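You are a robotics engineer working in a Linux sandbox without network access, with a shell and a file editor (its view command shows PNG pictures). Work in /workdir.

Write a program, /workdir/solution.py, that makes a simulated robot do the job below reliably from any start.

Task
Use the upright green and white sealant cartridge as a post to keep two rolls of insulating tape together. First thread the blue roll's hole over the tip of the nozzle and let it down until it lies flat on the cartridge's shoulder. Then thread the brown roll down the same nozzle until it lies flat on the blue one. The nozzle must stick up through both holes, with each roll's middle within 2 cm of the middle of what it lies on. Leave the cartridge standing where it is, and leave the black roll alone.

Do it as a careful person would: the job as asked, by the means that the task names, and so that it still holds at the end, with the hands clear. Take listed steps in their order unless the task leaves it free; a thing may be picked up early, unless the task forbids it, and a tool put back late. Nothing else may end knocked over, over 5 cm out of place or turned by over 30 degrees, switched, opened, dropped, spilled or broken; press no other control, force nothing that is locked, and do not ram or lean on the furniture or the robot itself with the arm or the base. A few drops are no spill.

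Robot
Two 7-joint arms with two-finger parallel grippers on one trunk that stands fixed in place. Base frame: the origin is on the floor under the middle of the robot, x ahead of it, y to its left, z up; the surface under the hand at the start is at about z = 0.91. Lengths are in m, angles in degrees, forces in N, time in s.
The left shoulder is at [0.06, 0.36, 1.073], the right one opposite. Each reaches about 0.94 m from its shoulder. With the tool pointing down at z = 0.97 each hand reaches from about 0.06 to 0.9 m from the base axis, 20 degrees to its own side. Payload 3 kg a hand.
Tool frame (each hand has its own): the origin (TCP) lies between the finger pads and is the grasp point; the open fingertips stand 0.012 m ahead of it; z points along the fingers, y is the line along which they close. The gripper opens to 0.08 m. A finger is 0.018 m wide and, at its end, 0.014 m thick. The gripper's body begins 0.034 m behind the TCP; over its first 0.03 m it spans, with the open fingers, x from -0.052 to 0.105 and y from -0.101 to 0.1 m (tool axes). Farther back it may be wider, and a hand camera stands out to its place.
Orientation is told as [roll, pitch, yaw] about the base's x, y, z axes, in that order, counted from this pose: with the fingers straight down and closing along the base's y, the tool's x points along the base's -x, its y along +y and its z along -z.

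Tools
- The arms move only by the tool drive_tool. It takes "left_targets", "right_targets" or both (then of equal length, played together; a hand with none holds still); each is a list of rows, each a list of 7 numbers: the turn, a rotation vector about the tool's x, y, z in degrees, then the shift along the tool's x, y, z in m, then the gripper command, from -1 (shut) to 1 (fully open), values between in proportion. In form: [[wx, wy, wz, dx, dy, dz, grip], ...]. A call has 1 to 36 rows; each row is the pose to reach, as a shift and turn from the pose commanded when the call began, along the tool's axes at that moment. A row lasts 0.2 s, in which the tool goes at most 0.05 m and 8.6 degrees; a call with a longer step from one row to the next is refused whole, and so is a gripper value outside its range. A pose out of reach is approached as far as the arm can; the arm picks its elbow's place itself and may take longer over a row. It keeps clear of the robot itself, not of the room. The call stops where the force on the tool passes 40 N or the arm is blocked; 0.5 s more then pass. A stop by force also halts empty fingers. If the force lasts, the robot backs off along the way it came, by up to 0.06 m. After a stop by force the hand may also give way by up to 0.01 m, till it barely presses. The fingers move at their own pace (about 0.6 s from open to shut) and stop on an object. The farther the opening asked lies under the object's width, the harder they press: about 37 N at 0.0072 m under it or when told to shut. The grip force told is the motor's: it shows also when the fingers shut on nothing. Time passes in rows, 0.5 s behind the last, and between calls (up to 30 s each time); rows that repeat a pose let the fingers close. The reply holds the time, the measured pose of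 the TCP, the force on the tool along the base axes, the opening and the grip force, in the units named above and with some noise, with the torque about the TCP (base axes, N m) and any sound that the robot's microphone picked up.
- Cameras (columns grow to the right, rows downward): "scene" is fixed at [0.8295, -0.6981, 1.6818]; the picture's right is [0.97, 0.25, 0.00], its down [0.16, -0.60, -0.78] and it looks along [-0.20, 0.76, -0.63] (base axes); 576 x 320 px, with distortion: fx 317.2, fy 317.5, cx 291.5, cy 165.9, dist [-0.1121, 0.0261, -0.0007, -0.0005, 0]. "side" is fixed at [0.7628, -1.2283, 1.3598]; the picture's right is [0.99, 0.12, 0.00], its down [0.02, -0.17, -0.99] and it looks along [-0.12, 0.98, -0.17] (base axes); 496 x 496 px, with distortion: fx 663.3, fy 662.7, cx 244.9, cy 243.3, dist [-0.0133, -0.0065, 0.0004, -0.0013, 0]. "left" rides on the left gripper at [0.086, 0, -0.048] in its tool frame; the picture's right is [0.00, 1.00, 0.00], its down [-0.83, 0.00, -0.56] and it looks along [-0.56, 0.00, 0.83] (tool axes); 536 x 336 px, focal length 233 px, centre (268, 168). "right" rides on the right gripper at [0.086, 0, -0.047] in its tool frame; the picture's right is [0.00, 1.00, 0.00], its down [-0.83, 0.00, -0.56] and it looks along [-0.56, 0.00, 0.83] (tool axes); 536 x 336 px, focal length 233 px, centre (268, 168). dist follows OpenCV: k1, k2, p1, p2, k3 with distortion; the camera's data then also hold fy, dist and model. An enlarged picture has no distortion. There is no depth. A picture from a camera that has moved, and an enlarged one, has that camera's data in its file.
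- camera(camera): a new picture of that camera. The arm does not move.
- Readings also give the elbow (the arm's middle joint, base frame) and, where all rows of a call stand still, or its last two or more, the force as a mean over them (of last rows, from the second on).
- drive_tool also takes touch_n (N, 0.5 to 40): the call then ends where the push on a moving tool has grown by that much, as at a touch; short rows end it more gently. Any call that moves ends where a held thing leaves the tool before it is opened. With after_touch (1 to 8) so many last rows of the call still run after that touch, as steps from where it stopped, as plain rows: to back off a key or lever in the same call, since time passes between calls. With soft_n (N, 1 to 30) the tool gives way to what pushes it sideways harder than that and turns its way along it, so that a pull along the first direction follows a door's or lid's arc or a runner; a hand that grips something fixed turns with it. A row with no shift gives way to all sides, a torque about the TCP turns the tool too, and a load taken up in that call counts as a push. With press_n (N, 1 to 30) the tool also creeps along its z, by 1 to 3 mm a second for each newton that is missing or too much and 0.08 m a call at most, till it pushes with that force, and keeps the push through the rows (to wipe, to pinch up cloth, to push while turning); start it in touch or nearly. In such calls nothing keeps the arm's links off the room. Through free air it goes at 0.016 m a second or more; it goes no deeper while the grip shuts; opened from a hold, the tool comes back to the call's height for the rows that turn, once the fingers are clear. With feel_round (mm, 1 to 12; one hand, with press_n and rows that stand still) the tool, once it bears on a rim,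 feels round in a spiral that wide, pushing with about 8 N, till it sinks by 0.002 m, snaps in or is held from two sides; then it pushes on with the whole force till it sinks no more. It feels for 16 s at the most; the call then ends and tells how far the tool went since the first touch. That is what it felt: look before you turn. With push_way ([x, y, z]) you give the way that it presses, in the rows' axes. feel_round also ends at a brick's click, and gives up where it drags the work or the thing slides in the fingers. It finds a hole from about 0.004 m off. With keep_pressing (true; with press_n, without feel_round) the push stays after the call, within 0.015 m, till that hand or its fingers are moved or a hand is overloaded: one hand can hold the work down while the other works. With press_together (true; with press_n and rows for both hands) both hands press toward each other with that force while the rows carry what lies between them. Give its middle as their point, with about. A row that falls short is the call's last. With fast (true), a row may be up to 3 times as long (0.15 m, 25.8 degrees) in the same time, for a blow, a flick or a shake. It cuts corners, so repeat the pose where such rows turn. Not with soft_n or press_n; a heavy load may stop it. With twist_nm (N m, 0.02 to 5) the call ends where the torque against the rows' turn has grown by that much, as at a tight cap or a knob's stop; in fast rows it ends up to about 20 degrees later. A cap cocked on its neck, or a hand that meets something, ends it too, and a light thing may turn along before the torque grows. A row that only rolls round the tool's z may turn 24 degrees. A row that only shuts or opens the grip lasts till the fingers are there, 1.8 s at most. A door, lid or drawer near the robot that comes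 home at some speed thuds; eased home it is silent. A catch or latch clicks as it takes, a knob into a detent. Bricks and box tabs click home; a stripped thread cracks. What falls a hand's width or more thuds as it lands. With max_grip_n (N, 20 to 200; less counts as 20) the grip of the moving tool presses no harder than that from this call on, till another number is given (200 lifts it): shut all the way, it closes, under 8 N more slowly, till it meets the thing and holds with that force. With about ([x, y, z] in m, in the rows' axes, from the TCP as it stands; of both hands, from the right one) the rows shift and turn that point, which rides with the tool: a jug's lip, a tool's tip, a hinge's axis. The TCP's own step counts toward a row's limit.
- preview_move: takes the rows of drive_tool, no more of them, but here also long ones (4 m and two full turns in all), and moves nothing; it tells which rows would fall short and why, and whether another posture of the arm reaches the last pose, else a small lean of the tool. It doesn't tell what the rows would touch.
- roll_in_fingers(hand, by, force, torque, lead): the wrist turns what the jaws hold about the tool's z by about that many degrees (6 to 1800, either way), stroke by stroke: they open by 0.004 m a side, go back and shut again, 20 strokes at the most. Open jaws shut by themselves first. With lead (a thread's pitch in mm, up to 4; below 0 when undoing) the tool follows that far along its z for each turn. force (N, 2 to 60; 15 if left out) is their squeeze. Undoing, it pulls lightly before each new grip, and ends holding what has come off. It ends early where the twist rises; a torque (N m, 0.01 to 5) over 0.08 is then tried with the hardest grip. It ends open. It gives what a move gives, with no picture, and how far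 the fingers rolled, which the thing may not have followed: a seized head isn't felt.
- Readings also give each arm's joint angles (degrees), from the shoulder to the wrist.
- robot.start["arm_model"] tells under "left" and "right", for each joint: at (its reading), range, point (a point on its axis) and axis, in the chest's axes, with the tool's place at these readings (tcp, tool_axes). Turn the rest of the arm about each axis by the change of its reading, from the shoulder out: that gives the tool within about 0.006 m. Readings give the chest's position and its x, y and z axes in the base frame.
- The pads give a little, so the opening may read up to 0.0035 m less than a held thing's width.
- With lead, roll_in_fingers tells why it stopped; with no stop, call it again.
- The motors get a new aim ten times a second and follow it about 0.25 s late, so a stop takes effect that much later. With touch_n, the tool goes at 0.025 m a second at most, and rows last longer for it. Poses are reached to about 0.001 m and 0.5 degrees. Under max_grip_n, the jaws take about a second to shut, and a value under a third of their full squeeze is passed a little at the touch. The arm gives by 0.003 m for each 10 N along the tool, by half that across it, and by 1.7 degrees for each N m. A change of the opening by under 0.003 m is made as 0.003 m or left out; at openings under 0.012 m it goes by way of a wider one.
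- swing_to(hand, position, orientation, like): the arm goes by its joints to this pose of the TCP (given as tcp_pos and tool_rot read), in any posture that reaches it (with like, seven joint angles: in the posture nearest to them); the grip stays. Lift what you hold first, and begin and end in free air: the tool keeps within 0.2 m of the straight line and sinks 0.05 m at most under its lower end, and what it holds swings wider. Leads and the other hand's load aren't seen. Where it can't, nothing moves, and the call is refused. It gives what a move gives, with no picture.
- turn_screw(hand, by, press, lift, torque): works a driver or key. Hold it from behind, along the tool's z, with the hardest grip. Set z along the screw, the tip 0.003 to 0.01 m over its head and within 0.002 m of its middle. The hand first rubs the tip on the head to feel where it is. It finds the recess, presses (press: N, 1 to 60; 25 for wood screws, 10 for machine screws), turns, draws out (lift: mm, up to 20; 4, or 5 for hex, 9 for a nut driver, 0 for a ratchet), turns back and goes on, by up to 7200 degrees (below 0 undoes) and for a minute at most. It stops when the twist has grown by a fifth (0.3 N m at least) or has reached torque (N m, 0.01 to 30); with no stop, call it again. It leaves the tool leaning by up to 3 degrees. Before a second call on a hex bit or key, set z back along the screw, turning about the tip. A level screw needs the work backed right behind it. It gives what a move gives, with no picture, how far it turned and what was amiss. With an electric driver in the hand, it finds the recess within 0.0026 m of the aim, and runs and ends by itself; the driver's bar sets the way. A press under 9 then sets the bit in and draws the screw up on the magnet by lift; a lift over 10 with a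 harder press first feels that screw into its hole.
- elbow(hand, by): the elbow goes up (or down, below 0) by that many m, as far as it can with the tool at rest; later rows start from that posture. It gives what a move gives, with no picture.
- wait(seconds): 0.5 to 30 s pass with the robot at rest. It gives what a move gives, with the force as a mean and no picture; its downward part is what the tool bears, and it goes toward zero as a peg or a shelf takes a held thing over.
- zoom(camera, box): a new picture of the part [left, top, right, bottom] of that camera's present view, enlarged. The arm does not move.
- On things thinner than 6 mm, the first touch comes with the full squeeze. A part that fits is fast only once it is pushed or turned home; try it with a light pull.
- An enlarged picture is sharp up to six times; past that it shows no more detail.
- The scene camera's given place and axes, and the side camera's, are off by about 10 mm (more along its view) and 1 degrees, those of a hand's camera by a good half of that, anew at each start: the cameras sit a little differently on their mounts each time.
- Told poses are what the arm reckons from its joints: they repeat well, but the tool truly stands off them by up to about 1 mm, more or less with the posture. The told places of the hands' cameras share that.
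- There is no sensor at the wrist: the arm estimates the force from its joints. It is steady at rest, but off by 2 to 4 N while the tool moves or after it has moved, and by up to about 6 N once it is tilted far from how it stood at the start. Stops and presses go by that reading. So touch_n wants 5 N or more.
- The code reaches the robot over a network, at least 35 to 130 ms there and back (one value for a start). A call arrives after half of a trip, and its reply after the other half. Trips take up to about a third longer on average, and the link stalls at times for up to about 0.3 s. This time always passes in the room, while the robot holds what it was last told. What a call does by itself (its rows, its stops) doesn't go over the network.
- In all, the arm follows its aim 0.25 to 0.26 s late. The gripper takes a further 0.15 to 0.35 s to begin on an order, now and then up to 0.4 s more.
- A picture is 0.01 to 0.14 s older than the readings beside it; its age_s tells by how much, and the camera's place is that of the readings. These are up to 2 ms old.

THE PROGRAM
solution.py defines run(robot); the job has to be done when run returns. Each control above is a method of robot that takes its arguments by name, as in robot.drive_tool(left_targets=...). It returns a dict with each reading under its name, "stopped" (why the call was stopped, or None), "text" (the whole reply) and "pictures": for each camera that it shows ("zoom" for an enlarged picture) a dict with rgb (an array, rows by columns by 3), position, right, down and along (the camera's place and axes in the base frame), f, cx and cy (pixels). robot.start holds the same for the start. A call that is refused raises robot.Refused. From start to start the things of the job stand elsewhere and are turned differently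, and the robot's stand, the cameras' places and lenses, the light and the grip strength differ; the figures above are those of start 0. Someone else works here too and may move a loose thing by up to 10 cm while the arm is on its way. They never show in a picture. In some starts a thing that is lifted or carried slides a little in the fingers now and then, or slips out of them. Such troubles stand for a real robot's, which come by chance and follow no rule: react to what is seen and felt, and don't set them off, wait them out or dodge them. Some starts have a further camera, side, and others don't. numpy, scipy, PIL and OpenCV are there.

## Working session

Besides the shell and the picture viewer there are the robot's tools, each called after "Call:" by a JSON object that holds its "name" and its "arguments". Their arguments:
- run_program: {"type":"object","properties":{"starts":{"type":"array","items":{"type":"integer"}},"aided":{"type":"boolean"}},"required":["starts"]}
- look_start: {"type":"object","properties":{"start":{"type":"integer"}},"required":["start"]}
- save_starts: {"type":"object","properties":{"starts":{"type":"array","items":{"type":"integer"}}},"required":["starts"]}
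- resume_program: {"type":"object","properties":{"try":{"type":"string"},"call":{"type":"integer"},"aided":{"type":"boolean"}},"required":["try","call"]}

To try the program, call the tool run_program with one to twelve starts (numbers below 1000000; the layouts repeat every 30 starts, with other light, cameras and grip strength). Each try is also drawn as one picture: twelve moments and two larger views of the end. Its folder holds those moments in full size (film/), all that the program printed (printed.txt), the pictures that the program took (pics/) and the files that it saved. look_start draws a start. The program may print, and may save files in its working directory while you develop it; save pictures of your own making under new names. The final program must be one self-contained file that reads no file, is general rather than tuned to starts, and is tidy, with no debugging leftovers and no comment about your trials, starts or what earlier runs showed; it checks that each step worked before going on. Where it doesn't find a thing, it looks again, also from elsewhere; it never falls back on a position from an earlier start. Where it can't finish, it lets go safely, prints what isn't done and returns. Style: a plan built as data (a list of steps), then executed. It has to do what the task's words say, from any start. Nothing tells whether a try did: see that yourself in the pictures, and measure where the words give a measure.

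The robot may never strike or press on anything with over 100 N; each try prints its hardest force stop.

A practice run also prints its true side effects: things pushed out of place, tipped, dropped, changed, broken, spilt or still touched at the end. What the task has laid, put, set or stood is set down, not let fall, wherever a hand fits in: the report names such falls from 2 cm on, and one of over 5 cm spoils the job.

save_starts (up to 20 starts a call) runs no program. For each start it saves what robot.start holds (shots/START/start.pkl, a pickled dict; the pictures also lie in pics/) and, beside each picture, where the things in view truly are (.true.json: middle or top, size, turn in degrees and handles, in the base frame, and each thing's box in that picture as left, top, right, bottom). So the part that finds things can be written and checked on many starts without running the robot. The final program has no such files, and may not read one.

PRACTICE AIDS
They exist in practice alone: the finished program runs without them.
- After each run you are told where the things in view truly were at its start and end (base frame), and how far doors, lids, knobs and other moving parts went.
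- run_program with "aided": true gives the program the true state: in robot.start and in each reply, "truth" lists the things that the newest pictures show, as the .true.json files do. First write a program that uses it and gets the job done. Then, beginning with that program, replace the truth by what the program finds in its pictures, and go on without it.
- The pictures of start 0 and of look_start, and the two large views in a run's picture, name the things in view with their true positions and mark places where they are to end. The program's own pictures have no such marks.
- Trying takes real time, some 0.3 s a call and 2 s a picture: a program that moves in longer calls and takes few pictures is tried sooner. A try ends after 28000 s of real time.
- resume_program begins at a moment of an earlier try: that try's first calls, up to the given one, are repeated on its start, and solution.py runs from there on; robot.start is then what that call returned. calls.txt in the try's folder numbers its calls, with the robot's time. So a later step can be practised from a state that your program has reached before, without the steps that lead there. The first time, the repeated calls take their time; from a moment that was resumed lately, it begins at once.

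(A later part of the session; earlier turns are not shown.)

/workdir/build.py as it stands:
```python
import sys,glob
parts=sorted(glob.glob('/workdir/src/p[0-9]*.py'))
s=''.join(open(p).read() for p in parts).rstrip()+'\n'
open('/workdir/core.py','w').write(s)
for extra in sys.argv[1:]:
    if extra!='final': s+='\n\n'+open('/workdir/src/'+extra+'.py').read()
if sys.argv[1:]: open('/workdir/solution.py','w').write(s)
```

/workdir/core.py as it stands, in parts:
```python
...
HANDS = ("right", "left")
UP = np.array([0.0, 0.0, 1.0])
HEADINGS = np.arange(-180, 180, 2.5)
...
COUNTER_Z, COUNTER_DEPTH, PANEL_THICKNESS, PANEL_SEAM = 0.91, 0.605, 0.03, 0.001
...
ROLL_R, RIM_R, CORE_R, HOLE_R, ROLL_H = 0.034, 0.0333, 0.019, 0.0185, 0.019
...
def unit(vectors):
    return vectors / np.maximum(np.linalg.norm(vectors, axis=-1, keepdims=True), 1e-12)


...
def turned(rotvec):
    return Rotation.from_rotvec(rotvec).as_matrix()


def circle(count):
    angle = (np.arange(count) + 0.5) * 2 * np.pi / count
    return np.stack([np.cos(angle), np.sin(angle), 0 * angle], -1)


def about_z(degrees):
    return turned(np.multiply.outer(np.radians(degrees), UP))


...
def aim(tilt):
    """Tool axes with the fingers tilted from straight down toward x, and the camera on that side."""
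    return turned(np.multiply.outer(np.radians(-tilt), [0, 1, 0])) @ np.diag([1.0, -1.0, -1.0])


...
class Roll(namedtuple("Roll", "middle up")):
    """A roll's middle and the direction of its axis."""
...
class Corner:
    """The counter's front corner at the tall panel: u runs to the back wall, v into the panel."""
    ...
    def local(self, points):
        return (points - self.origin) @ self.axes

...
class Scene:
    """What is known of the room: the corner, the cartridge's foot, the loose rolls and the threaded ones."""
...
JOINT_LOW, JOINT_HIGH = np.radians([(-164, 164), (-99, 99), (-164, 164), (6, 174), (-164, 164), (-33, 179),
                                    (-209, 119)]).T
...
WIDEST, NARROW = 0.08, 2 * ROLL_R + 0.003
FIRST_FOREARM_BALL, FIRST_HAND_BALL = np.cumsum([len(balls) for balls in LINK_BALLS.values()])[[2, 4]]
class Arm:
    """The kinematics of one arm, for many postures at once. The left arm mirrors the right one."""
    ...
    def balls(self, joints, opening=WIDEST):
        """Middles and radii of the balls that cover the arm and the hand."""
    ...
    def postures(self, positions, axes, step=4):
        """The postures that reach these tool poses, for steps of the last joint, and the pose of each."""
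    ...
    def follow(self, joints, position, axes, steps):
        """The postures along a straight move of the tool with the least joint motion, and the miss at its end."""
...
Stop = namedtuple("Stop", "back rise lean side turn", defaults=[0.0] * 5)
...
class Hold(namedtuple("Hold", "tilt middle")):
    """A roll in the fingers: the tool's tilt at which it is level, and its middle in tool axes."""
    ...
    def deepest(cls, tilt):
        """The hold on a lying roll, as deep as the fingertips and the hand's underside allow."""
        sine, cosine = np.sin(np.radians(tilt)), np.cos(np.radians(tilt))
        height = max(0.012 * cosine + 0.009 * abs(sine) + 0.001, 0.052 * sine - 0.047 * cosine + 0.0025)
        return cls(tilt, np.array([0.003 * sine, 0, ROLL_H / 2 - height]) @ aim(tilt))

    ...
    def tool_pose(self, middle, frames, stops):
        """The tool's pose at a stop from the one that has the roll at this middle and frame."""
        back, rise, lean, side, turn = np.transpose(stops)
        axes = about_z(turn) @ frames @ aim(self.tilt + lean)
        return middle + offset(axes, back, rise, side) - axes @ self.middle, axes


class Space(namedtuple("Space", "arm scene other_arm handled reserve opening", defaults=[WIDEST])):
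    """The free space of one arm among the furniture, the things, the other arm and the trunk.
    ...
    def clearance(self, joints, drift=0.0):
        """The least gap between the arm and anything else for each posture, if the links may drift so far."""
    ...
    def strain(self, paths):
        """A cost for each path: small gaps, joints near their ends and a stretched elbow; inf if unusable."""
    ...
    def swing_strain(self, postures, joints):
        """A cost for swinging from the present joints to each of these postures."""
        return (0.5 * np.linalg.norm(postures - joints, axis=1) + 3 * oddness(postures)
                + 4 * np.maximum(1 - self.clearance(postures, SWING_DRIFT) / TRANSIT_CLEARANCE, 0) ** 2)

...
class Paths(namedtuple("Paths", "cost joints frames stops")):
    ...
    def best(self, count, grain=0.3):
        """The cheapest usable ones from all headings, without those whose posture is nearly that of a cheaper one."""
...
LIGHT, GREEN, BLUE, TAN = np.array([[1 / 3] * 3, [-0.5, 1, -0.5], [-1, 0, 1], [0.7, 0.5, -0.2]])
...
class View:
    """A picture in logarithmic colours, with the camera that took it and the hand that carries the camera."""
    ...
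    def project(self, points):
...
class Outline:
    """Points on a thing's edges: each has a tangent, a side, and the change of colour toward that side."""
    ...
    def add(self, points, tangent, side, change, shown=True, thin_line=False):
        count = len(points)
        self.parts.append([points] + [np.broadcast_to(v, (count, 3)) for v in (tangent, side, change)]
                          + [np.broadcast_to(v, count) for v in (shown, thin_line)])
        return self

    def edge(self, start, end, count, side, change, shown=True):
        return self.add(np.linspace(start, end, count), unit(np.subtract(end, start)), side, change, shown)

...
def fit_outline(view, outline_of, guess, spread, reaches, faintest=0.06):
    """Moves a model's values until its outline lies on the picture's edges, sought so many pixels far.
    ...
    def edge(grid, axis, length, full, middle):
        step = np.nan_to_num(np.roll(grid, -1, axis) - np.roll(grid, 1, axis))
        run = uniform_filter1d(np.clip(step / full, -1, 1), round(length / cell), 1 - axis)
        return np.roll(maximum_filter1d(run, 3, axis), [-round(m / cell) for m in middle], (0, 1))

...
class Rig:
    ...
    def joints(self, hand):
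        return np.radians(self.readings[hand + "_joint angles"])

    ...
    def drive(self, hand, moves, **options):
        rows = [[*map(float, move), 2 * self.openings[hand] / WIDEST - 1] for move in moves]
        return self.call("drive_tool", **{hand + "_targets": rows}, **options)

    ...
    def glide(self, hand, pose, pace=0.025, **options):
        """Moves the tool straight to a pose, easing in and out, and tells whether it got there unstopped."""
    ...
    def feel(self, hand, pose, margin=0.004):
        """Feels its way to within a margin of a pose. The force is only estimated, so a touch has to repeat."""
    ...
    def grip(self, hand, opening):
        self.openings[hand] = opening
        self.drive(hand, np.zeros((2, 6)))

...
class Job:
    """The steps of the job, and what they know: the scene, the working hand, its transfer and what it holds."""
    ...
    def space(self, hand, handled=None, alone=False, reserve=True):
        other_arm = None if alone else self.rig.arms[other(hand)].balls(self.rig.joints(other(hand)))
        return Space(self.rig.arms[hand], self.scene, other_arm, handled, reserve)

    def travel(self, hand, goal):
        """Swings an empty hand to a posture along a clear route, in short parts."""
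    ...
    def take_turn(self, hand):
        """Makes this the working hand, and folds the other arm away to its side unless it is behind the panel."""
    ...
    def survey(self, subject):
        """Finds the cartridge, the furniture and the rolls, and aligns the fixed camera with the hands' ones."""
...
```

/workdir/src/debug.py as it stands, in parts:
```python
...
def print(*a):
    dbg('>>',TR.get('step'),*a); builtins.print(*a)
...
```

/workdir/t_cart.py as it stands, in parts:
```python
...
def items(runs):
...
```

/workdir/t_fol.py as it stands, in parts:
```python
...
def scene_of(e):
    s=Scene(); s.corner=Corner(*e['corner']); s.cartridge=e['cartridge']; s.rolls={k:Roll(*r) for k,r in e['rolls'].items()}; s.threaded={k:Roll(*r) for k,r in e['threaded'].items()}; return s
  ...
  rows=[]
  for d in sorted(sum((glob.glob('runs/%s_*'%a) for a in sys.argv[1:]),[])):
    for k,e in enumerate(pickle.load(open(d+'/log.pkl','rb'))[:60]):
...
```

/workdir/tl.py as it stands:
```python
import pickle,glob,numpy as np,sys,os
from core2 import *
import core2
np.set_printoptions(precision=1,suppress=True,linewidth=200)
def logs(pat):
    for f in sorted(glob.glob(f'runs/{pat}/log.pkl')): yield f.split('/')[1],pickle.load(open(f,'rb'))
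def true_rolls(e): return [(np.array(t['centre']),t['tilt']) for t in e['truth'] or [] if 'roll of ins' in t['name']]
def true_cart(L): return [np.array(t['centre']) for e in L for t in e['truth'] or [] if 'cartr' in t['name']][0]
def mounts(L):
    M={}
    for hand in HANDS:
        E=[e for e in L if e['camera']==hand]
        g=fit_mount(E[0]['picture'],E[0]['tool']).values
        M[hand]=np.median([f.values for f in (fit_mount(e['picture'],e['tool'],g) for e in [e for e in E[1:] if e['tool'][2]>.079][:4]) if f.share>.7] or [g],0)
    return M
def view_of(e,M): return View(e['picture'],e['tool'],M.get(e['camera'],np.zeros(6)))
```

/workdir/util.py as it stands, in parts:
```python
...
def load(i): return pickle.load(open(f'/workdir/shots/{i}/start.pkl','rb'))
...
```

View /workdir/runs/022_start66/film.png

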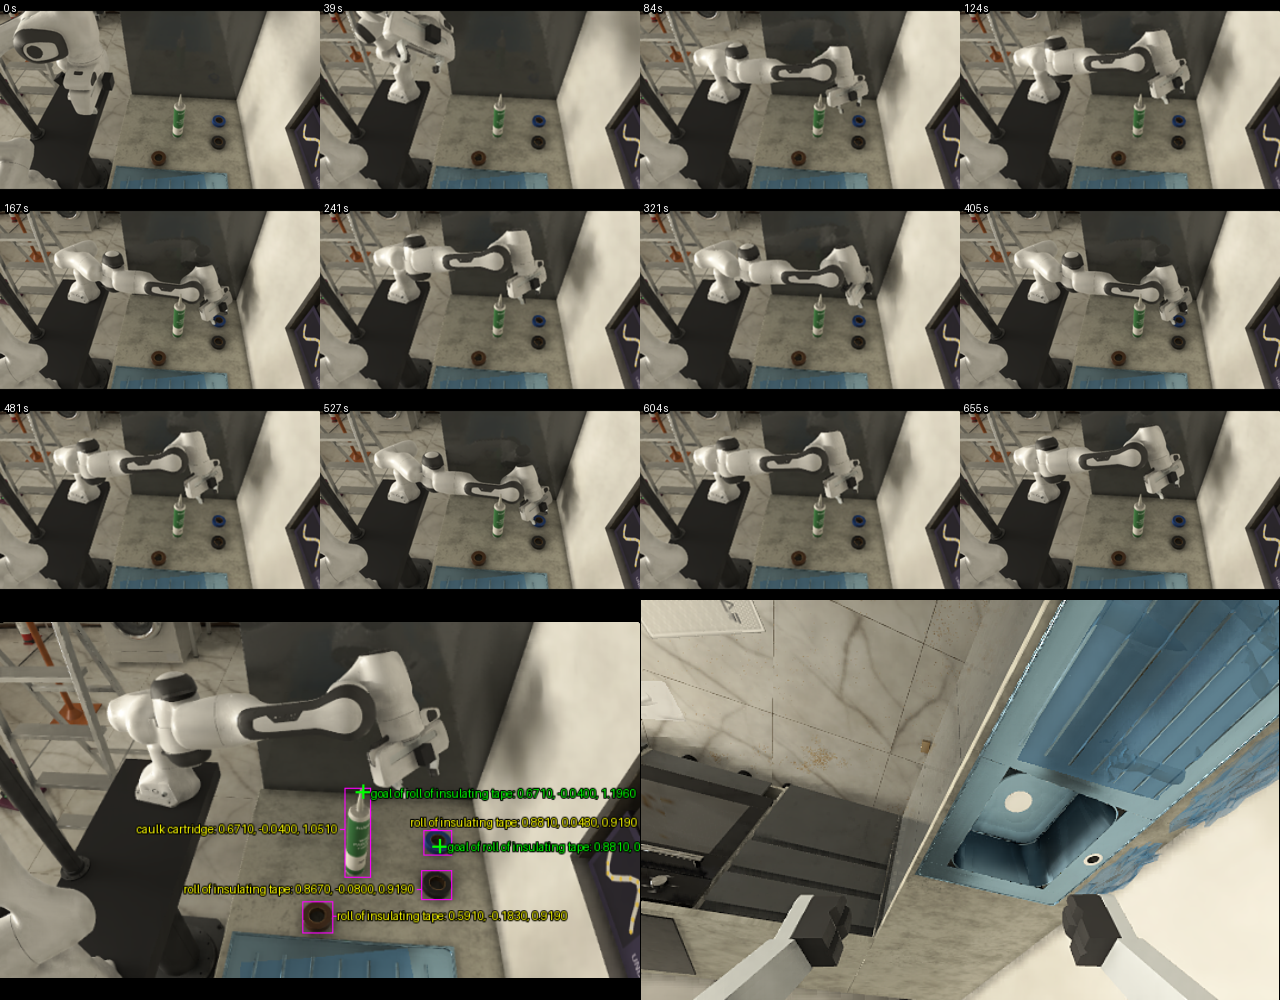

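```bash
cd /workdir && export OMP_NUM_THREADS=1 && grep -n "pic\|corner" runs/022_start66/debug.txt | head -40; cat show.py; cat t_draw.py | head -40; grep -n "pic.*scene" runs/022_start36/debug.txt runs/022_start66/debug.txt runs/020_start6/debug.txt| head -20
```

```text
1: pic0 scene survey t=0.0
3: pic1 right survey t=0.0
5: pic2 left survey t=0.0
6:     corner 0.64 [400.1 217.2  -0.7] gaps [328.2 237.9]
7:     corner 0.85 [389.  215.3  -0.1] gaps [319.4 238.6]
17: pic3 left approach t=43.0
20:     corner 0.52 [395.3 215.3  -0. ] gaps [333.6 256.4]
23: pic4 left approach t=46.3
25:     corner 0.64 [398.3 215.3  -0. ] gaps [336.7 256.4]
33: pic5 left approach t=83.8
35:     corner 0.62 [397.2 215.3  -0. ] gaps [335.5 256.3]
38: pic6 left approach t=85.6
40:     corner 0.33 [400.5 215.3  -0. ] gaps [338.9 256.5]
42: pic7 left approach t=87.0
45:     corner 0.15 [397.8 215.3  -0. ] gaps [336.1 256.3]
47: pic8 scene approach t=87.0
51: pic9 left find t=92.1
54:     corner 0.72 [397.1 215.3  -0.1] gaps [335.3 256.2]
56: pic10 scene find t=92.1
61: pic11 left approach t=123.6
64:     corner 0.72 [397.8 215.3  -0.1] gaps [336.1 256.3]
66: pic12 left approach t=126.0
68:     corner 0.66 [398.3 215.3  -0.1] gaps [336.5 256.2]
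74: pic13 left approach t=163.1
76:     corner 0.70 [397.6 215.3  -0.1] gaps [335.6 256. ]
78: pic14 left approach t=164.8
80:     corner 0.41 [400.9 215.3  -0.1] gaps [339.1 256.2]
82: pic15 left approach t=166.2
85:     corner 0.15 [397.2 215.3  -0.1] gaps [335.1 256. ]
87: pic16 scene approach t=166.2
91: pic17 left find t=171.6
94:     corner 0.80 [397.9 215.3  -0.1] gaps [335.9 256. ]
96: pic18 scene find t=171.6
101: pic19 left approach t=203.6
103:     corner 0.62 [399.6 215.3  -0.1] gaps [337.6 256.1]
105: pic20 left approach t=205.3
107:     corner 0.25 [402.4 215.3  -0.1] gaps [340.6 256.2]
113: pic21 left approach t=242.4
115:     corner 0.76 [399.1 215.3  -0.1] gaps [337.  255.9]
117: pic22 left approach t=244.1
import pickle,sys,numpy as np,cv2,glob
run=sys.argv[1]; L=pickle.load(open(glob.glob(f'/workdir/runs/{run}*/log.pkl')[-1],'rb'))
ims=[]
for k in map(int,sys.argv[2:]):
    im=cv2.resize(L[k]['picture']['rgb'],(536,336))[...,::-1].copy(); cv2.putText(im,f"{k} {L[k]['step']}",(4,16),0,.5,(0,255,255),1); ims.append(im)
n=3 if len(ims)>4 else 2
while len(ims)%n: ims.append(ims[0]*0)
cv2.imwrite('/workdir/v/show.png',np.vstack([np.hstack(ims[i:i+n]) for i in range(0,len(ims),n)]))
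from tl import *
import cv2
def capture(f,*a):
    got={}
    orig=core2.fit_outline
    def spy(view,outline_of,*b,**k):
        r=orig(view,outline_of,*b,**k); got['o']=outline_of(r.values); return r
    core2.fit_outline=spy; r=f(*a); core2.fit_outline=orig; return r,got['o']
def draw(e,v,o,S=3):
    im=cv2.resize(e['picture']['rgb'][...,::-1],None,fx=S,fy=S,interpolation=cv2.INTER_CUBIC)
    P,T,Sd,C,shown,thin=o.arrays(); use=shown&v.sees(P); px,n=v.normals(P[use],T[use],Sd[use])
    resp=((v.colours(px+n)-v.colours(px-n))*C[use]).sum(-1)
    for p,r in zip(px,resp): cv2.circle(im,tuple(int(x) for x in (p+.5)*S),2,(0,255,255) if r>.06 else (0,0,255),-1)
    c=((px.min(0)+px.max(0))/2*S).astype(int); c=np.clip(c,300,np.array(im.shape[1::-1])-300)
    return im[c[1]-300:c[1]+300,c[0]-300:c[0]+300]
if __name__=='__main__':
    ims=[]
    for spec in sys.argv[1:]:
        run,k=spec.split(':'); (_,L),=logs(run); e=L[int(k)]; v=view_of(e,mounts(L)); c=true_cart(L)
        if e['held']: v.screening_rolls=[fit_hold(v,Hold(*e['hold']),e['held']).values.roll(*v.tool[:2])]
        f,o=capture(fit_cartridge,v,c); ims.append(draw(e,v,o))
    cv2.imwrite('v/show.png',np.hstack(ims))
runs/022_start36/debug.txt:1: pic0 scene survey t=0.0
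runs/022_start36/debug.txt:33: pic6 scene approach t=47.6
runs/022_start36/debug.txt:43: pic8 scene find t=52.3
runs/022_start66/debug.txt:1: pic0 scene survey t=0.0
runs/022_start66/debug.txt:47: pic8 scene approach t=87.0
runs/022_start66/debug.txt:56: pic10 scene find t=92.1
runs/022_start66/debug.txt:87: pic16 scene approach t=166.2
runs/022_start66/debug.txt:96: pic18 scene find t=171.6
runs/022_start66/debug.txt:177: pic32 scene approach t=404.3
runs/022_start66/debug.txt:201: pic37 scene approach t=445.1
runs/022_start66/debug.txt:225: pic42 scene approach t=485.7
runs/022_start66/debug.txt:249: pic47 scene approach t=526.6
runs/022_start66/debug.txt:273: pic52 scene approach t=567.9
runs/022_start66/debug.txt:297: pic57 scene approach t=608.6
runs/020_start6/debug.txt:1: pic0 scene survey t=0.0
runs/020_start6/debug.txt:59: pic9 scene approach t=114.0
runs/020_start6/debug.txt:86: pic16 scene approach t=142.6
runs/020_start6/debug.txt:122: pic25 scene approach t=195.2
```

```bash
cd /workdir && export OMP_NUM_THREADS=1 && cat > t_ball.py <<'E'
from t_fol import *
L=pickle.load(open('runs/022_start66/log.pkl','rb'))
ims=[]
for k in (8,10):
    e=L[k]; v=View(e['picture'],None,e['mount']); S=2.4
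    im=cv2.resize(e['picture']['rgb'][...,::-1],None,fx=S,fy=S,interpolation=cv2.INTER_CUBIC)
    M,R=Arm('left').balls(e['joints']['left']); print(np.degrees(e['joints']['left']))
    for m,r in list(zip(M[0],R))[:FIRST_HAND_BALL]:
        p=v.project(m); cv2.circle(im,tuple(((p+.5)*S).astype(int).tolist()),int(r/np.linalg.norm(m-v.eye)*v.focal[0]*S),(0,255,255),1)
    s=scene_of(e); u,w,z=s.corner.local(M[0]).T
    g=np.sqrt(np.maximum(-u,0)**2+np.maximum(-w,0)**2)-R
    print([(i,round(g[i]*1000,1),round(u[i]*1000)) for i in np.argsort(g)[:6]])
    ims.append(im[:560,100:1300])
cv2.imwrite('v/a.png',np.vstack(ims))
E
python3 t_ball.py; python3 show.py 022_start66 3 4 5 6 7 9
```

```text
[ 47.7  83.  -80.9  50.  104.6  66.  -52.5]
[(np.int64(11), np.float64(2.4), -63), (np.int64(10), np.float64(6.7), -64), (np.int64(8), np.float64(11.5), -66), (np.int64(24), np.float64(12.8), 388), (np.int64(9), np.float64(16.9), -67), (np.int64(23), np.float64(22.8), 355)]
[ 57.   69.  -90.   54.9  95.7  78.2 -44.6]
[(np.int64(8), np.float64(57.4), -103), (np.int64(24), np.float64(57.7), 329), (np.int64(9), np.float64(58.0), -95), (np.int64(10), np.float64(58.6), -111), (np.int64(11), np.float64(61.4), -119), (np.int64(23), np.float64(62.2), 297)]
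```

View /workdir/v/a.png

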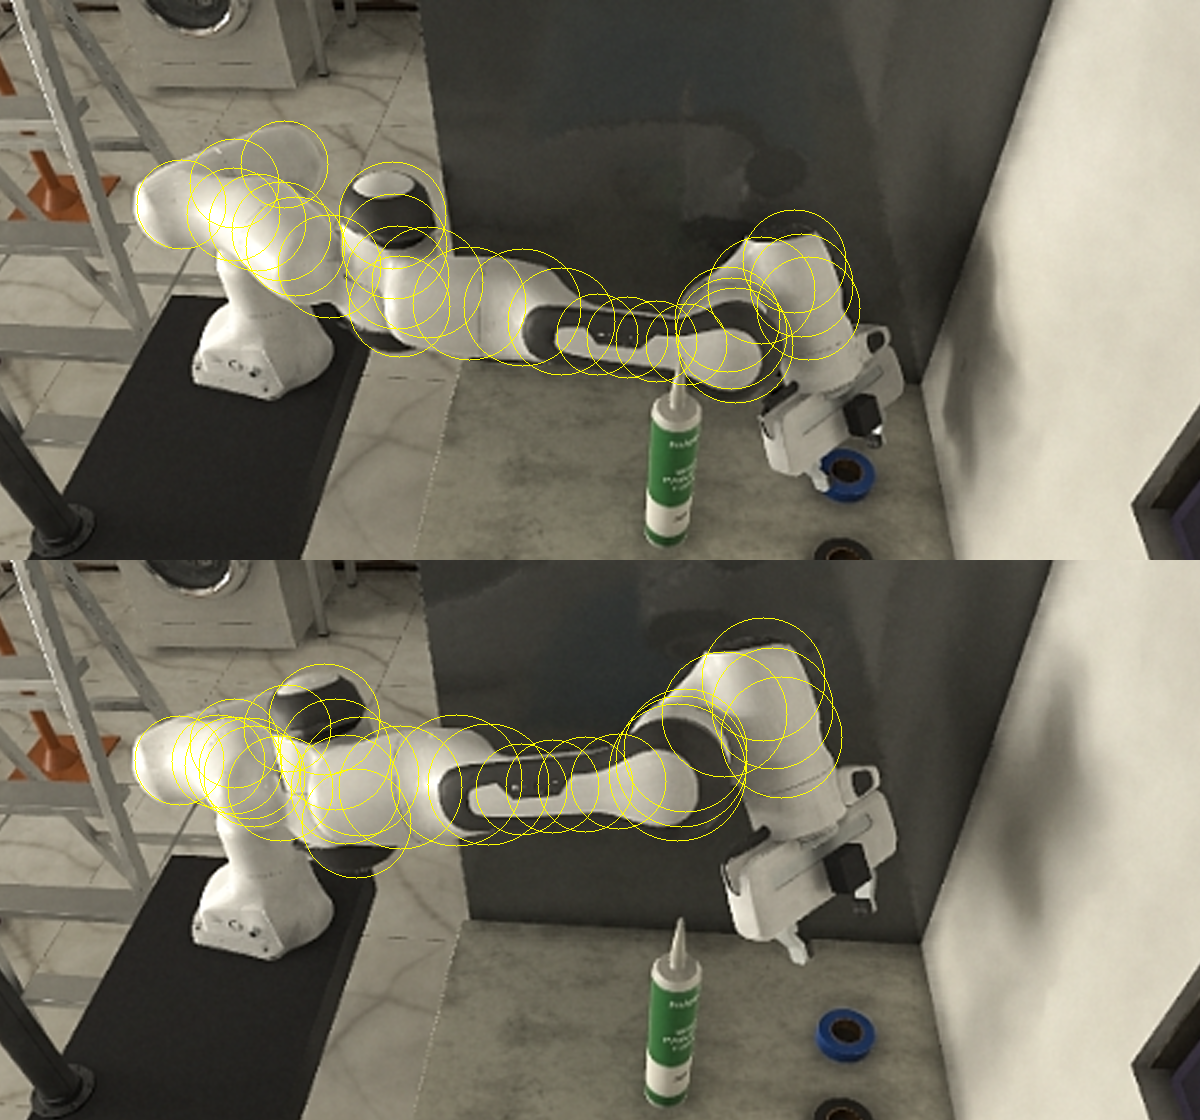

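View /workdir/v/show.png

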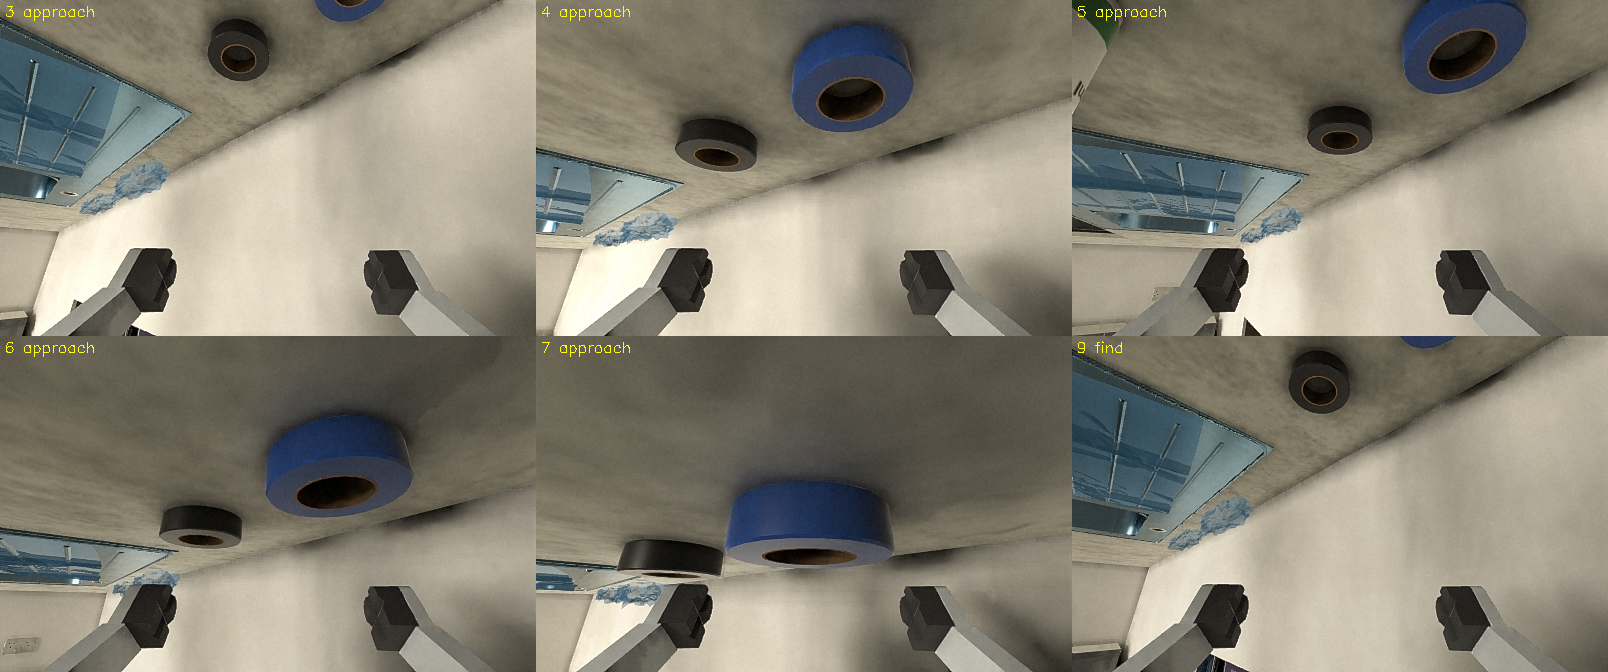

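```bash
cd /workdir && export OMP_NUM_THREADS=1 && cat t_pass.py && cat > t_l6.py <<'E'
from t_fol import *
s=Scene(); s.corner=Corner(.389,.2153,0); s.cartridge=np.array([.671,-.04,.91])
s.rolls={k:Roll(np.array([*xy,.9195]),UP) for k,xy in dict(blue=(.881,.048),brown=(.591,-.183),black=(.867,-.08)).items()}
def explore(s,hand,tilt,ahead,height,opening,col='blue'):
    arm=Arm(hand); sp=Space(arm,s,None,col,True,opening)
    hold=Hold(tilt,np.array([ahead*np.sign(tilt),0,ROLL_H/2-height])@aim(tilt))
    fr=about_z(HEADINGS); P,A=hold.tool_pose(s.rolls[col].middle,fr,Stop())
    J,pose=arm.postures(P,A,2)
    if not len(J): return None
    spare=np.degrees(np.minimum(J-JOINT_LOW,JOINT_HIGH-J).min(1)); ok=(spare>4)&(np.degrees(J[:,3])>33)
    if not ok.any(): return None
    J,pose=J[ok],pose[ok]; g=sp.clearance(J); k=g.argmax()
    return g[k]*1000,HEADINGS[pose[k]],np.degrees(J[k])
if __name__=='__main__':
  for hand in HANDS:
    for tilt in (-33,-28,-14,0,15,30,36,42,47,52,56):
        h=Hold.deepest(tilt); m=aim(tilt)@h.middle
        print(hand,tilt,'rim',explore(s,hand,tilt,abs(m[0]),ROLL_H/2-m[2],WIDEST))
    for tilt in (-45,-33,0,30,45,52,60,66):
        print(hand,tilt,'hook',explore(s,hand,tilt,.008+.012*abs(np.sin(np.radians(tilt))),.012+.012*np.cos(np.radians(tilt))+.009*abs(np.sin(np.radians(tilt))),0.))
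E
python3 t_l6.py
```

```text
from t_plan import *
for i in map(int,sys.argv[1:]):
    s=scene_of(i); st=load(i)
    for col in('blue','brown'):
      for n in range(3):
        t=time.time()
        b=plan_pass([Planner(Space(Arm(h),s,None,col,True),np.radians(st[h+'_joint angles']),[],Hold.deepest(t)) for h in HANDS for t in THREADING_TILTS+OTHER_TILTS],s,col)
        hd=lambda f:np.degrees(np.arctan2(f[1,0],f[0,0]))
        print(i,col,b and '%s%d cost %.1f %.0f>%.0f %s lean %d'%(b.hand[0],b.hold.tilt,b.cost,hd(b.frames[0]),hd(b.frames[1]),'post' if b.threads() else 'RELAY %s'%(b.middles[1]*100),b.stops[-2][2]),'%.0fs'%(time.time()-t),flush=True)
        if not b or b.threads(): break
        s.rolls[col]=Roll(b.middles[1],UP)
      s.threaded[col]=Roll(s.seat(),UP); del s.rolls[col]
right -33 rim None
right -28 rim None
right -14 rim None
right 0 rim None
right 15 rim None
right 30 rim None
right 36 rim None
right 42 rim (np.float64(-50.24599321213982), np.float64(37.5), array([  25.8,   72.1,    0.6,   39.7,   15.8,   27.7, -203. ]))
right 47 rim (np.float64(-43.80156722431414), np.float64(2.5), array([-130.3,  -92.6,   98.7,   34.6,   69. ,   37.6, -159. ]))
right 52 rim (np.float64(-37.18713386218509), np.float64(-5.0), array([-129.8,  -94.1,   96.8,   34.2,   58.1,   36.2, -143. ]))
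right 56 rim (np.float64(-33.286216852771645), np.float64(-10.0), array([-130.4,  -91.5,  104.5,   33.5,   37.9,   35. , -129. ]))
right -45 hook (np.float64(-24.725485355615465), np.float64(172.5), array([-127.5,  -89.4,  101. ,   36.9,   56.7,   43.9,   35. ]))
right -33 hook (np.float64(-46.17560750056524), np.float64(-145.0), array([ 29.4,  71.6, -10.1,  35.3,  19.6,  41.5, -17. ]))
right 0 hook None
right 30 hook None
right 45 hook (np.float64(-24.725485355614946), np.float64(-7.5), array([  52.5,   89.4,  -79. ,   36.9,   56.7,   43.9, -145. ]))
right 52 hook (np.float64(-11.241498842458501), np.float64(-15.0), array([-128.2,  -93.4,   93.2,   33. ,   51.3,   45.4, -129. ]))
right 60 hook (np.float64(-12.013240386765249), np.float64(70.0), array([12.5, 73.6, 22.4, 38.7, 43.5, 40.1, 95. ]))
right 66 hook (np.float64(-9.348845141292118), np.float64(65.0), array([17. , 67.9, 10.7, 47.3, 71.4, 35.7, 81. ]))
left -33 rim (np.float64(-1.027748260770525), np.float64(137.5), array([ 49.1,  93.2, -95.1,  51.7, 120. ,  69.1, -49. ]))
left -28 rim (np.float64(-13.326748608865916), np.float64(142.5), array([-134.1,  -92.8,   83.3,   45.2,  113.9,   70.5,  -39. ]))
left -14 rim None
left 0 rim None
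left 15 rim None
left 30 rim (np.float64(-27.023373632417304), np.float64(-25.0), array([-138.1,  -69.3,  136.5,   51.8,   55.6,   43.6, -205. ]))
left 36 rim (np.float64(-23.091601043544177), np.float64(-60.0), array([-137.4,  -89.6,   90.9,   44.7,  121.8,   73.8,  113. ]))
left 42 rim (np.float64(-14.033707858600481), np.float64(-47.5), array([-130.3,  -78.9,  111.5,   57.6,  107.6,   55.9,  113. ]))
left 47 rim (np.float64(-8.226274424797127), np.float64(-40.0), array([ 52.2,  75.8, -62.7,  62.3, 108.3,  45.1, 113. ]))
left 52 rim (np.float64(-3.6960999650116135), np.float64(-35.0), array([ 54.2,  75.7, -61.4,  64.4, 114.3,  38. , 111. ]))
left 56 rim (np.float64(-2.1796002082478187), np.float64(-32.5), array([-127.9,  -71.3,  127.2,   64.4,  114.4,   29.9,  105. ]))
left -45 hook (np.float64(-9.70710678118612), np.float64(145.0), array([ 47.9,  63.1, -43.7,  67.5,  86.9,  32.6, -63. ]))
left -33 hook (np.float64(3.8975954163796773), np.float64(135.0), array([ 50.5,  80.3, -75.3,  56.6, 101.1,  63.1, -57. ]))
left 0 hook None
left 30 hook (np.float64(-24.971277596270227), np.float64(-25.0), array([-141.8,  -60.3,  150.2,   60.3,   40.6,   37.3, -203. ]))
left 45 hook (np.float64(-11.802166476825853), np.float64(5.0), array([  43.5,   58.8,  -31.7,   71.2,   -1.2,   16.9, -139. ]))
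left 52 hook (np.float64(-3.22869737640602), np.float64(2.5), array([-131.3,  -61.7,  141.1,   75.4,    5. ,    6.4, -141. ]))
left 60 hook (np.float64(-0.07334597483658195), np.float64(-27.5), array([ 50. ,  63.8, -41.5,  68.1, 118.7,  18.9,  93. ]))
left 66 hook (np.float64(-3.075362915408485), np.float64(2.5), array([-129.4,  -66.1,  128. ,   71. ,  -59.7,   -1.2,  -69. ]))
```

```bash
cd /workdir && export OMP_NUM_THREADS=1 && cat > t_l6b.py <<'E'
from t_l6 import *
def ex(s,hand,tilt,ahead,side,height,opening,col='blue',lat=0):
    arm=Arm(hand); sp=Space(arm,s,None,col,True,opening)
    fr=about_z(HEADINGS); A=fr@turned([np.radians(lat),0,0])@aim(tilt)
    P=s.rolls[col].middle-fr@np.array([ahead*np.sign(tilt),side,ROLL_H/2-height])
    J,pose=arm.postures(P,A,2)
    if not len(J): return None
    spare=np.degrees(np.minimum(J-JOINT_LOW,JOINT_HIGH-J).min(1)); ok=(spare>4)&(np.degrees(J[:,3])>33)&(J[:,1]>-.7)
    if not ok.any(): return None
    J,pose=J[ok],pose[ok]; g=sp.clearance(J); k=g.argmax()
    return '%.1f h%.0f %s'%(g[k]*1000,HEADINGS[pose[k]],np.degrees(J[k]).round())
if __name__=='__main__':
  for hand in HANDS:
    for tilt in (-33,-28,-14,30,42,47,52,56):
        h=Hold.deepest(tilt); m=aim(tilt)@h.middle
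        for side,op in((-.026,.035),(.026,.035),(-.047,.08),(.047,.08)):
            r=ex(s,hand,tilt,abs(m[0]),side,ROLL_H/2-m[2]+.003,op)
            if r and float(r.split()[0])>-8: print(hand,tilt,side,r)
E
python3 t_l6b.py
```

```text
left -33 -0.026 6.3 h122 [ 50.  90. -91.  55. 120.  76. -65.]
left -33 0.026 -1.9 h150 [ 49.  92. -93.  51. 113.  63. -37.]
left -33 -0.047 5.8 h115 [ 54.  90. -93.  60. 123.  82. -73.]
left -33 0.047 2.2 h158 [ 49.  90. -87.  53. 105.  59. -31.]
left -28 -0.026 -4.5 h122 [ 47.  88. -88.  47. 111.  76. -61.]
left -28 -0.047 6.4 h110 [ 49.  86. -87.  53. 112.  82. -75.]
left -28 0.047 -6.1 h165 [ 48.  88. -87.  50.  96.  62. -19.]
left 30 0.026 -5.8 h-62 [ 46.  88. -90.  48. 116.  78. 113.]
left 30 -0.047 -3.9 h-18 [  49.   91.  -91.   52.  103.   62. -203.]
left 30 0.047 7.9 h-70 [ 50.  91. -95.  55. 122.  86. 105.]
left 42 0.026 -1.6 h-48 [ 53.  73. -61.  63. 101.  51. 111.]
left 42 -0.047 -5.2 h20 [  46.   60.  -38.   71.    0.   27. -127.]
left 42 0.047 -0.8 h-55 [ 58.  79. -75.  68. 115.  64. 105.]
left 47 0.026 -1.6 h-45 [ 54.  72. -60.  66. 107.  47. 107.]
left 47 -0.047 2.6 h15 [  50.   62.  -43.   75.    6.   18. -133.]
left 47 0.047 -3.2 h-50 [ 63.  93. -90.  72. 135.  67. 111.]
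left 52 -0.026 -6.9 h10 [  47.   63.  -40.   73.   -7.   11. -125.]
left 52 0.026 -4.6 h-42 [ 56.  73. -61.  68. 116.  44. 103.]
left 52 -0.047 -1.9 h15 [  48.   60.  -41.   77.  -15.   13. -115.]
left 52 0.047 -4.2 h-48 [ 64.  85. -80.  74. 133.  59. 105.]
left 56 -0.026 -2.5 h-25 [ 50.  72. -51.  63. 109.  23. 113.]
left 56 0.026 -4.0 h-40 [ 53.  68. -51.  68. 116.  35.  97.]
left 56 -0.047 -2.6 h15 [  47.   60.  -41.   77.  -30.   12. -101.]
left 56 0.047 -4.0 h-45 [ 66.  94. -88.  76. 145.  60. 109.]
```

```bash
cd /workdir && export OMP_NUM_THREADS=1 && cat > t_depth.py <<'E'
from t_fol import *
def edge_off(v,c,kind):
    at,(u,w,_)=c.place,c.axes.T
    def of(x):
        if kind=='front': return Outline().edge(at(x[0],0,COUNTER_Z+.02),at(x[0],0,COUNTER_Z+.4),40,-u,LIGHT)
        if kind=='wall':
            P=at(COUNTER_DEPTH+x[0],np.linspace(-.02,-.45,120)); return Outline().add(P,w,u,LIGHT,np.linalg.norm(P-v.eye,axis=1)<.33)
    f=fit_outline(v,of,[0],[.02],(12,7,4,2))
    return f.values[0]*1000,f.share
for d in sorted(sum((glob.glob('runs/%s_*'%a) for a in sys.argv[1:]),[])):
    L=pickle.load(open(d+'/log.pkl','rb')); c=Corner(*L[-1]['corner']); F=[];W=[]
    for k,e in enumerate(L[:40]):
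        if e['tool']:
            P,R,_=e['tool']; v=View(dict(e['picture'],position=P+R@[.086,0,-.047]),e['tool'],e['mount'])
            if c.local(v.eye)[1]<-.02 and not e['held']:
                o,s=edge_off(v,c,'front')
                if s>.7: F.append('%s%d:%.1f(%.2f)'%(e['camera'][0],k,o,np.hypot(*c.local(v.eye)[:2])))
                o,s=edge_off(v,c,'wall')
                if s>.7: W.append('%.1f'%o)
    print(d[5:],c.pose*[1000,1000,57.3],'front',*F[:5],'| wall',*W[:8])
E
python3 t_depth.py 022; python3 t_depth.py 020 021 | cut -c1-200
```

```text
022_start18 [793.3  74.3 -45.2] front l2:-6.2(0.48) | wall
022_start20 [389.3 217.1   0.4] front l2:14.4(0.19) | wall
022_start22 [491.2 412.8   0.2] front l2:1.9(0.18) | wall
022_start27 [653.6 213.    0.2] front r1:-1.5(0.53) l2:-25.7(0.28) | wall
022_start28 [647.4 214.9   0.6] front l2:11.6(0.36) | wall
022_start29 [747.9 210.1  -0.3] front r1:1.3(0.59) l2:-35.3(0.38) | wall
022_start36 [393.9 215.   -0.5] front l2:6.8(0.18) | wall
022_start49 [443.5 164.4  -0.7] front r1:12.6(0.30) l2:7.1(0.15) | wall
022_start66 [397.6 216.8  -0.2] front l2:1.8(0.19) | wall 5.1
022_start79 [447.9 168.7   0.4] front | wall
020_start10 [648.9 268.2  -0.1] front r1:13.7(0.52) l2:19.7(0.30) | wall
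020_start11 [491.6 316.9   0. ] front l2:13.0(0.19) | wall
020_start12 [648.  -63.8 -44.8] front r1:0.2(0.43) l2:-1.6(0.41) | wall
020_start13 [292.9 111.7   0.2] front | wall -0.9
020_start14 [541.9 265.6  -0.6] front l2:26.5(0.16) | wall
020_start15 [441.4 266.8  -0.3] front l2:16.8(0.18) | wall
020_start4 [492.3 313.8   0. ] front l2:5.6(0.17) | wall
020_start5 [499.9 210.7   0.4] front | wall
020_start6 [396.  214.6   0.2] front l2:4.6(0.14) | wall 2.4
020_start7 [343.9  65.1  -0.3] front | wall
020_start8 [443.1 463.    0.2] front l2:5.7(0.15) | wall 1.4
020_start9 [396.  215.4   0.1] front l2:8.0(0.20) | wall
021_start12 [640.8 -57.6 -44.9] front r1:9.9(0.43) l2:6.7(0.40) | wall
021_start16 [762.9 217.7  -0.2] front r1:0.6(0.60) l2:38.0(0.39) | wall
021_start17 [396.2 212.2   0.5] front l2:2.0(0.19) | wall -2.5
021_start18 [777.7  83.3 -45. ] front l2:4.7(0.47) | wall
021_start19 [424.3 161.8  -0.5] front | wall
021_start20 [392.5 208.4   0.3] front l2:-8.4(0.19) | wall
021_start21 [396.7 219.3  -0.3] front l2:17.8(0.20) | wall
021_start22 [496.9 413.5   0.2] front l2:-5.7(0.18) | wall
021_start23 [446.9 164.    0.1] front l2:-9.1(0.22) | wall 0.5
021_start24 [339.2 639.9  44.8] front l2:-4.3(0.24) | wall
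021_start25 [ 570.  -339.1  -45.1] front r1:7.8(0.31) r3:7.6(0.31) | wall
021_start26 [444.7 170.5   0.1] front l2:20.4(0.14) | wall
```

```bash
cd /workdir && ls runs/022_start66 && cut -c1-220 runs/022_start66/calls.txt | sed -n 1,30p; grep -n "block" runs/022_start66/calls.txt | cut -c1-260; cat src/probe.py | head -20
```

```text
calls.txt
debug.txt
film
film.png
log.pkl
pics
printed.txt
solution.py
1 0.1 s camera
2 0.1 s camera
3 0.3 s camera
4 32.1 s swing_to
5 34.5 s swing_to
6 36.3 s swing_to
7 39.3 s swing_to
8 40.7 s swing_to
9 43.0 s swing_to
10 43.0 s camera
11 46.3 s drive_tool
12 46.4 s camera
13 48.2 s drive_tool
14 49.1 s drive_tool
15 50.3 s drive_tool
16 52.5 s drive_tool
17 83.8 s swing_to
18 83.9 s camera
19 85.6 s drive_tool
20 85.7 s camera
21 87.0 s drive_tool
22 87.1 s camera
23 87.7 s camera
24 88.7 s drive_tool
25 89.9 s drive_tool
26 92.1 s drive_tool
27 92.2 s camera
28 92.7 s camera
29 123.6 s swing_to
30 123.7 s camera
import pickle
def untold(e): return Rotation.from_euler('xyz',e,degrees=True).as_matrix()@np.diag([-1,1,-1])
def told(R): return Rotation.from_matrix(R@np.diag([-1,1,-1])).as_euler('xyz',degrees=True)
def run(robot):
    np.set_printoptions(precision=1,suppress=True,linewidth=200)
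    st=dict(robot.start); log=[]
    cart=[np.array(t['centre']) for t in st['truth'] if 'cartridge' in t['name']][0]
    s=Scene()
    if abs(cart[0]-.917)<.01:
        h='right'; s.corner=Corner(.3449,.0637,0); s.rolls=dict(a=np.array([.419,-.05,.919]),b=np.array([.543,-.292,.919]),c=np.array([.843,-.23,.919]))
    else:
        h='left'; s.corner=Corner(.4981,.414,0); s.rolls=dict(a=np.array([.724,.271,.919]),b=np.array([.628,.038,.919]),c=np.array([.873,.12,.919]))
    s.cartridge=cart; A=Arm(h); O=Arm('left' if h=='right' else 'right'); rng=np.random.default_rng(1)
    if h=='left': st.update(robot.swing_to(hand='right',position=[.35,-.45,1.4],orientation=[0,0,0]))
    sp=Space(A,s,O.balls(np.radians(st[O.hand+'_joint angles'])))
    def q(): return np.radians(st[h+'_joint angles'])
    def pose(): return np.array(st[h+'_tcp_pos']),untold(st[h+'_tool_rot'])
    def sw(k):
        pp,RR=A.tool(k)
        try: st.update(robot.swing_to(hand=h,position=list(pp[0]),orientation=list(told(RR[0])),like=list(np.degrees(k))))
```

```bash
cd /workdir && cat > src/probe2.py <<'E'
import pickle
def run(robot):
    np.set_printoptions(precision=1,suppress=True,linewidth=200)
    job=Job(robot); job.survey('cartridge'); rig,s=job.rig,job.scene; h='left'; A=rig.arms[h]; log=[]
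    print('corner',s.corner.pose*[1000,1000,57.3]); s.corner=Corner(.396,.215,0)
    job.take_turn(h); rng=np.random.default_rng(1)
    def goto(P,R):
        J,_=A.postures(P,R,2); sp=job.space(h); c=sp.strain(J[:,None])+sp.swing_strain(J,rig.joints(h)); job.travel(h,J[c.argmin()]); rig.glide(h,(P,R))
    rig.grip(h,0.)
    for name,P,R,d in (('front',[.33,.225,1.25],aim(80),[.09,0,0]),('side',[.45,.14,1.2],about_z(70)@aim(70),[0,.09,0]),('wall',[.93,.03,1.13],about_z(-10)@aim(80),[.09,0,0])):
        try:
            P=np.array(P); goto(P,R); rig.feel(h,(P+d,R)); p,R2=rig.pose(h)
            tips=p+np.array([(x,y,.012) for x in(-.009,.009) for y in(-.012,.012)])@R2.T
            print(name,p*1000,'tip',(tips@unit(np.array(d))).max()*1000,rig.readings[h+'_contact_force']); rig.glide(h,(P,R))
        except Exception as e: print(name,'fail',e)
    rig.grip(h,WIDEST)
    def gaps(J):
        M,r=A.balls(J); u,v,_=s.corner.local(M).transpose(2,0,1); return np.hypot(np.maximum(-u,0),np.maximum(-v,0))-r
    base=np.radians([[49,88,-88,52,112,68,-50],[54,75,-61,64,114,38,105],[47,63,-40,73,0,15,-125]])
    for k in range(14):
        J=base[k%3]+rng.normal(0,1,(3000,7))*np.radians([6,9,14,10,15,10,10]); g=gaps(J)
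        sp=job.space(h); far=Scene(); far.__dict__.update(s.__dict__); far.corner=Corner(.396,.255,0)
        ok=(np.abs(g[:,:16].min(1)-.022)<.004)&(g[:,16:].min(1)>.04)&(sp._replace(scene=far).clearance(J)>.035)&(np.minimum(J-JOINT_LOW,JOINT_HIGH-J).min(1)>.15)&(J[:,3]>.8)
        if not ok.any(): print(k,'none'); continue
        q=J[ok][0]
        try: job.travel(h,q)
        except Exception as e: print(k,'travel',e); continue
        q=rig.joints(h); P,R=rig.pose(h); best=None
        for d in unit(rng.normal(0,1,(200,3))):
            path,miss=A.follow(q,P+.06*d,R,6); gg=gaps(path[0])
            if miss[0]<.001 and sp._replace(scene=far).clearance(path[0]).min()>.012 and gg[:,16:].min()>.01 and np.minimum(path-JOINT_LOW,JOINT_HIGH-path).min()>.05 and path[0,:,3].min()>.65:
                if best is None or gg[-1,:16].min()<best[0]: best=(gg[-1,:16].min(),d)
        if best is None: continue
        r=rig.drive(h,np.outer(np.arange(1,31)/30,[0,0,0,*(.06*best[1]@R)]),touch_n=12)
        q=rig.joints(h); g=gaps(q)[0]; log.append((q,r['stopped'])); print(k,np.degrees(q),'gap %.1f'%(g.min()*1000),g.argmin(),(r['stopped'] or '')[:80])
        rig.glide(h,(P,R)); pickle.dump(log,open('touch.pkl','wb'))
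E
python3 build.py probe2
```

```text
(no output)
```

Call:
{"name": "run_program", "arguments": {"starts": [66], "aided": true}}

```text
start 66: the program ran to its end; ended at 160 s after 76 calls; force stops 1, the hardest at 40 N; side effects: none; picture: runs/023_start66/film.png
truly, at the start (base frame, m): roll of insulating tape middle [0.881, 0.048, 0.919], turned 33.0 degrees; caulk cartridge middle [0.671, -0.04, 1.051], turned 56.0 degrees; roll of insulating tape middle [0.591, -0.183, 0.919], turned 89.0 degrees
truly, at the end (base frame, m): roll of insulating tape middle [0.881, 0.048, 0.919], turned 33.0 degrees; caulk cartridge middle [0.671, -0.04, 1.051], turned 56.0 degrees; roll of insulating tape middle [0.591, -0.183, 0.919], turned 89.0 degrees; roll of insulating tape middle [0.867, -0.08, 0.919], turned -90.0 degrees
corner [389.  215.3  -0.1]
front [ 386.5  224.3 1249.9] tip 399.8805266351489 [-3.4, -1.3, 3.9]
side [ 449.4  196.8 1199.9] tip 214.40436094734017 [-2.0, -5.2, 1.9]
wall fail the left arm was stopped on its way
0 [  51.3   81.9 -102.2   51.3  110.    49.9  -60.3] gap 14.4 9 stopped in row 30 (left hand): the arm was blocked (upper arm on something outsi
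1 none
2 none
3 [ 47.7  70.5 -93.   42.9 111.2  69.  -39.2] gap 3.6 9 
4 none
5 none
6 [  47.5   76.  -106.9   38.8  104.1   55.3  -50.6] gap -7.3 9 
7 [ 44.4  62.4 -68.1  39.9  87.5  39.8  93. ] gap 1.7 12 
8 none
9 [ 46.6  75.7 -87.5  45.2 111.8  67.9 -64.7] gap 2.3 9 
10 none
11 [  46.8   43.6  -44.9   57.3   -5.6   27.6 -132.8] gap 2.6 13 stopped in row 23 (left hand): the arm was blocked (forearm on something outside
12 [  46.2   70.4 -100.6   41.1   97.9   71.5  -62.5] gap -8.2 9 
13 none
```

```bash
cd /workdir && cat runs/023_start66/calls.txt | tr '\n' ';'; ls runs/023_start66/film
```

```text
1 0.1 s camera;2 0.1 s camera;3 0.4 s camera;4 4.1 s swing_to;5 5.7 s swing_to;6 7.5 s drive_tool;7 9.2 s swing_to;8 10.8 s swing_to;9 12.4 s swing_to;10 14.0 s swing_to;11 15.1 s swing_to;12 16.0 s drive_tool;13 19.9 s drive_tool;14 21.1 s drive_tool;15 22.3 s drive_tool;16 23.9 s swing_to;17 25.0 s swing_to;18 26.7 s swing_to;19 28.4 s swing_to;20 30.1 s swing_to;21 31.8 s swing_to;22 32.8 s drive_tool;23 36.8 s drive_tool;24 38.1 s drive_tool;25 39.2 s drive_tool;26 41.9 s swing_to;27 44.2 s swing_to;28 45.6 s swing_to;29 47.2 s swing_to;30 48.9 s swing_to;31 50.4 s swing_to;32 52.2 s swing_to;33 53.8 s swing_to;34 55.5 s drive_tool;35 57.2 s swing_to;36 58.0 s swing_to;37 60.1 s swing_to;38 61.9 s swing_to;39 62.7 s swing_to;40 70.7 s drive_tool;41 71.7 s drive_tool;42 73.5 s swing_to;43 74.7 s swing_to;44 81.7 s drive_tool;45 83.0 s drive_tool;46 84.7 s swing_to;47 85.9 s swing_to;48 92.9 s drive_tool;49 94.1 s drive_tool;50 97.0 s swing_to;51 99.5 s swing_to;52 101.0 s swing_to;53 108.0 s drive_tool;54 109.2 s drive_tool;55 111.1 s swing_to;56 114.4 s swing_to;57 115.7 s swing_to;58 117.4 s swing_to;59 118.4 s swing_to;60 119.4 s swing_to;61 126.4 s drive_tool;62 127.6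 s drive_tool;63 129.6 s swing_to;64 131.2 s swing_to;65 132.9 s swing_to;66 134.7 s swing_to;67 136.2 s swing_to;68 142.6 s drive_tool;69 143.6 s drive_tool;70 146.1 s swing_to;71 148.5 s swing_to;72 149.7 s swing_to;73 151.0 s swing_to;74 152.0 s swing_to;75 159.1 s drive_tool;76 160.2 s drive_tool;00_0s.png
01_6s.png
02_16s.png
03_32s.png
04_44s.png
05_56s.png
06_71s.png
07_93s.png
08_108s.png
09_135s.png
10_151s.png
11_160s.png
```

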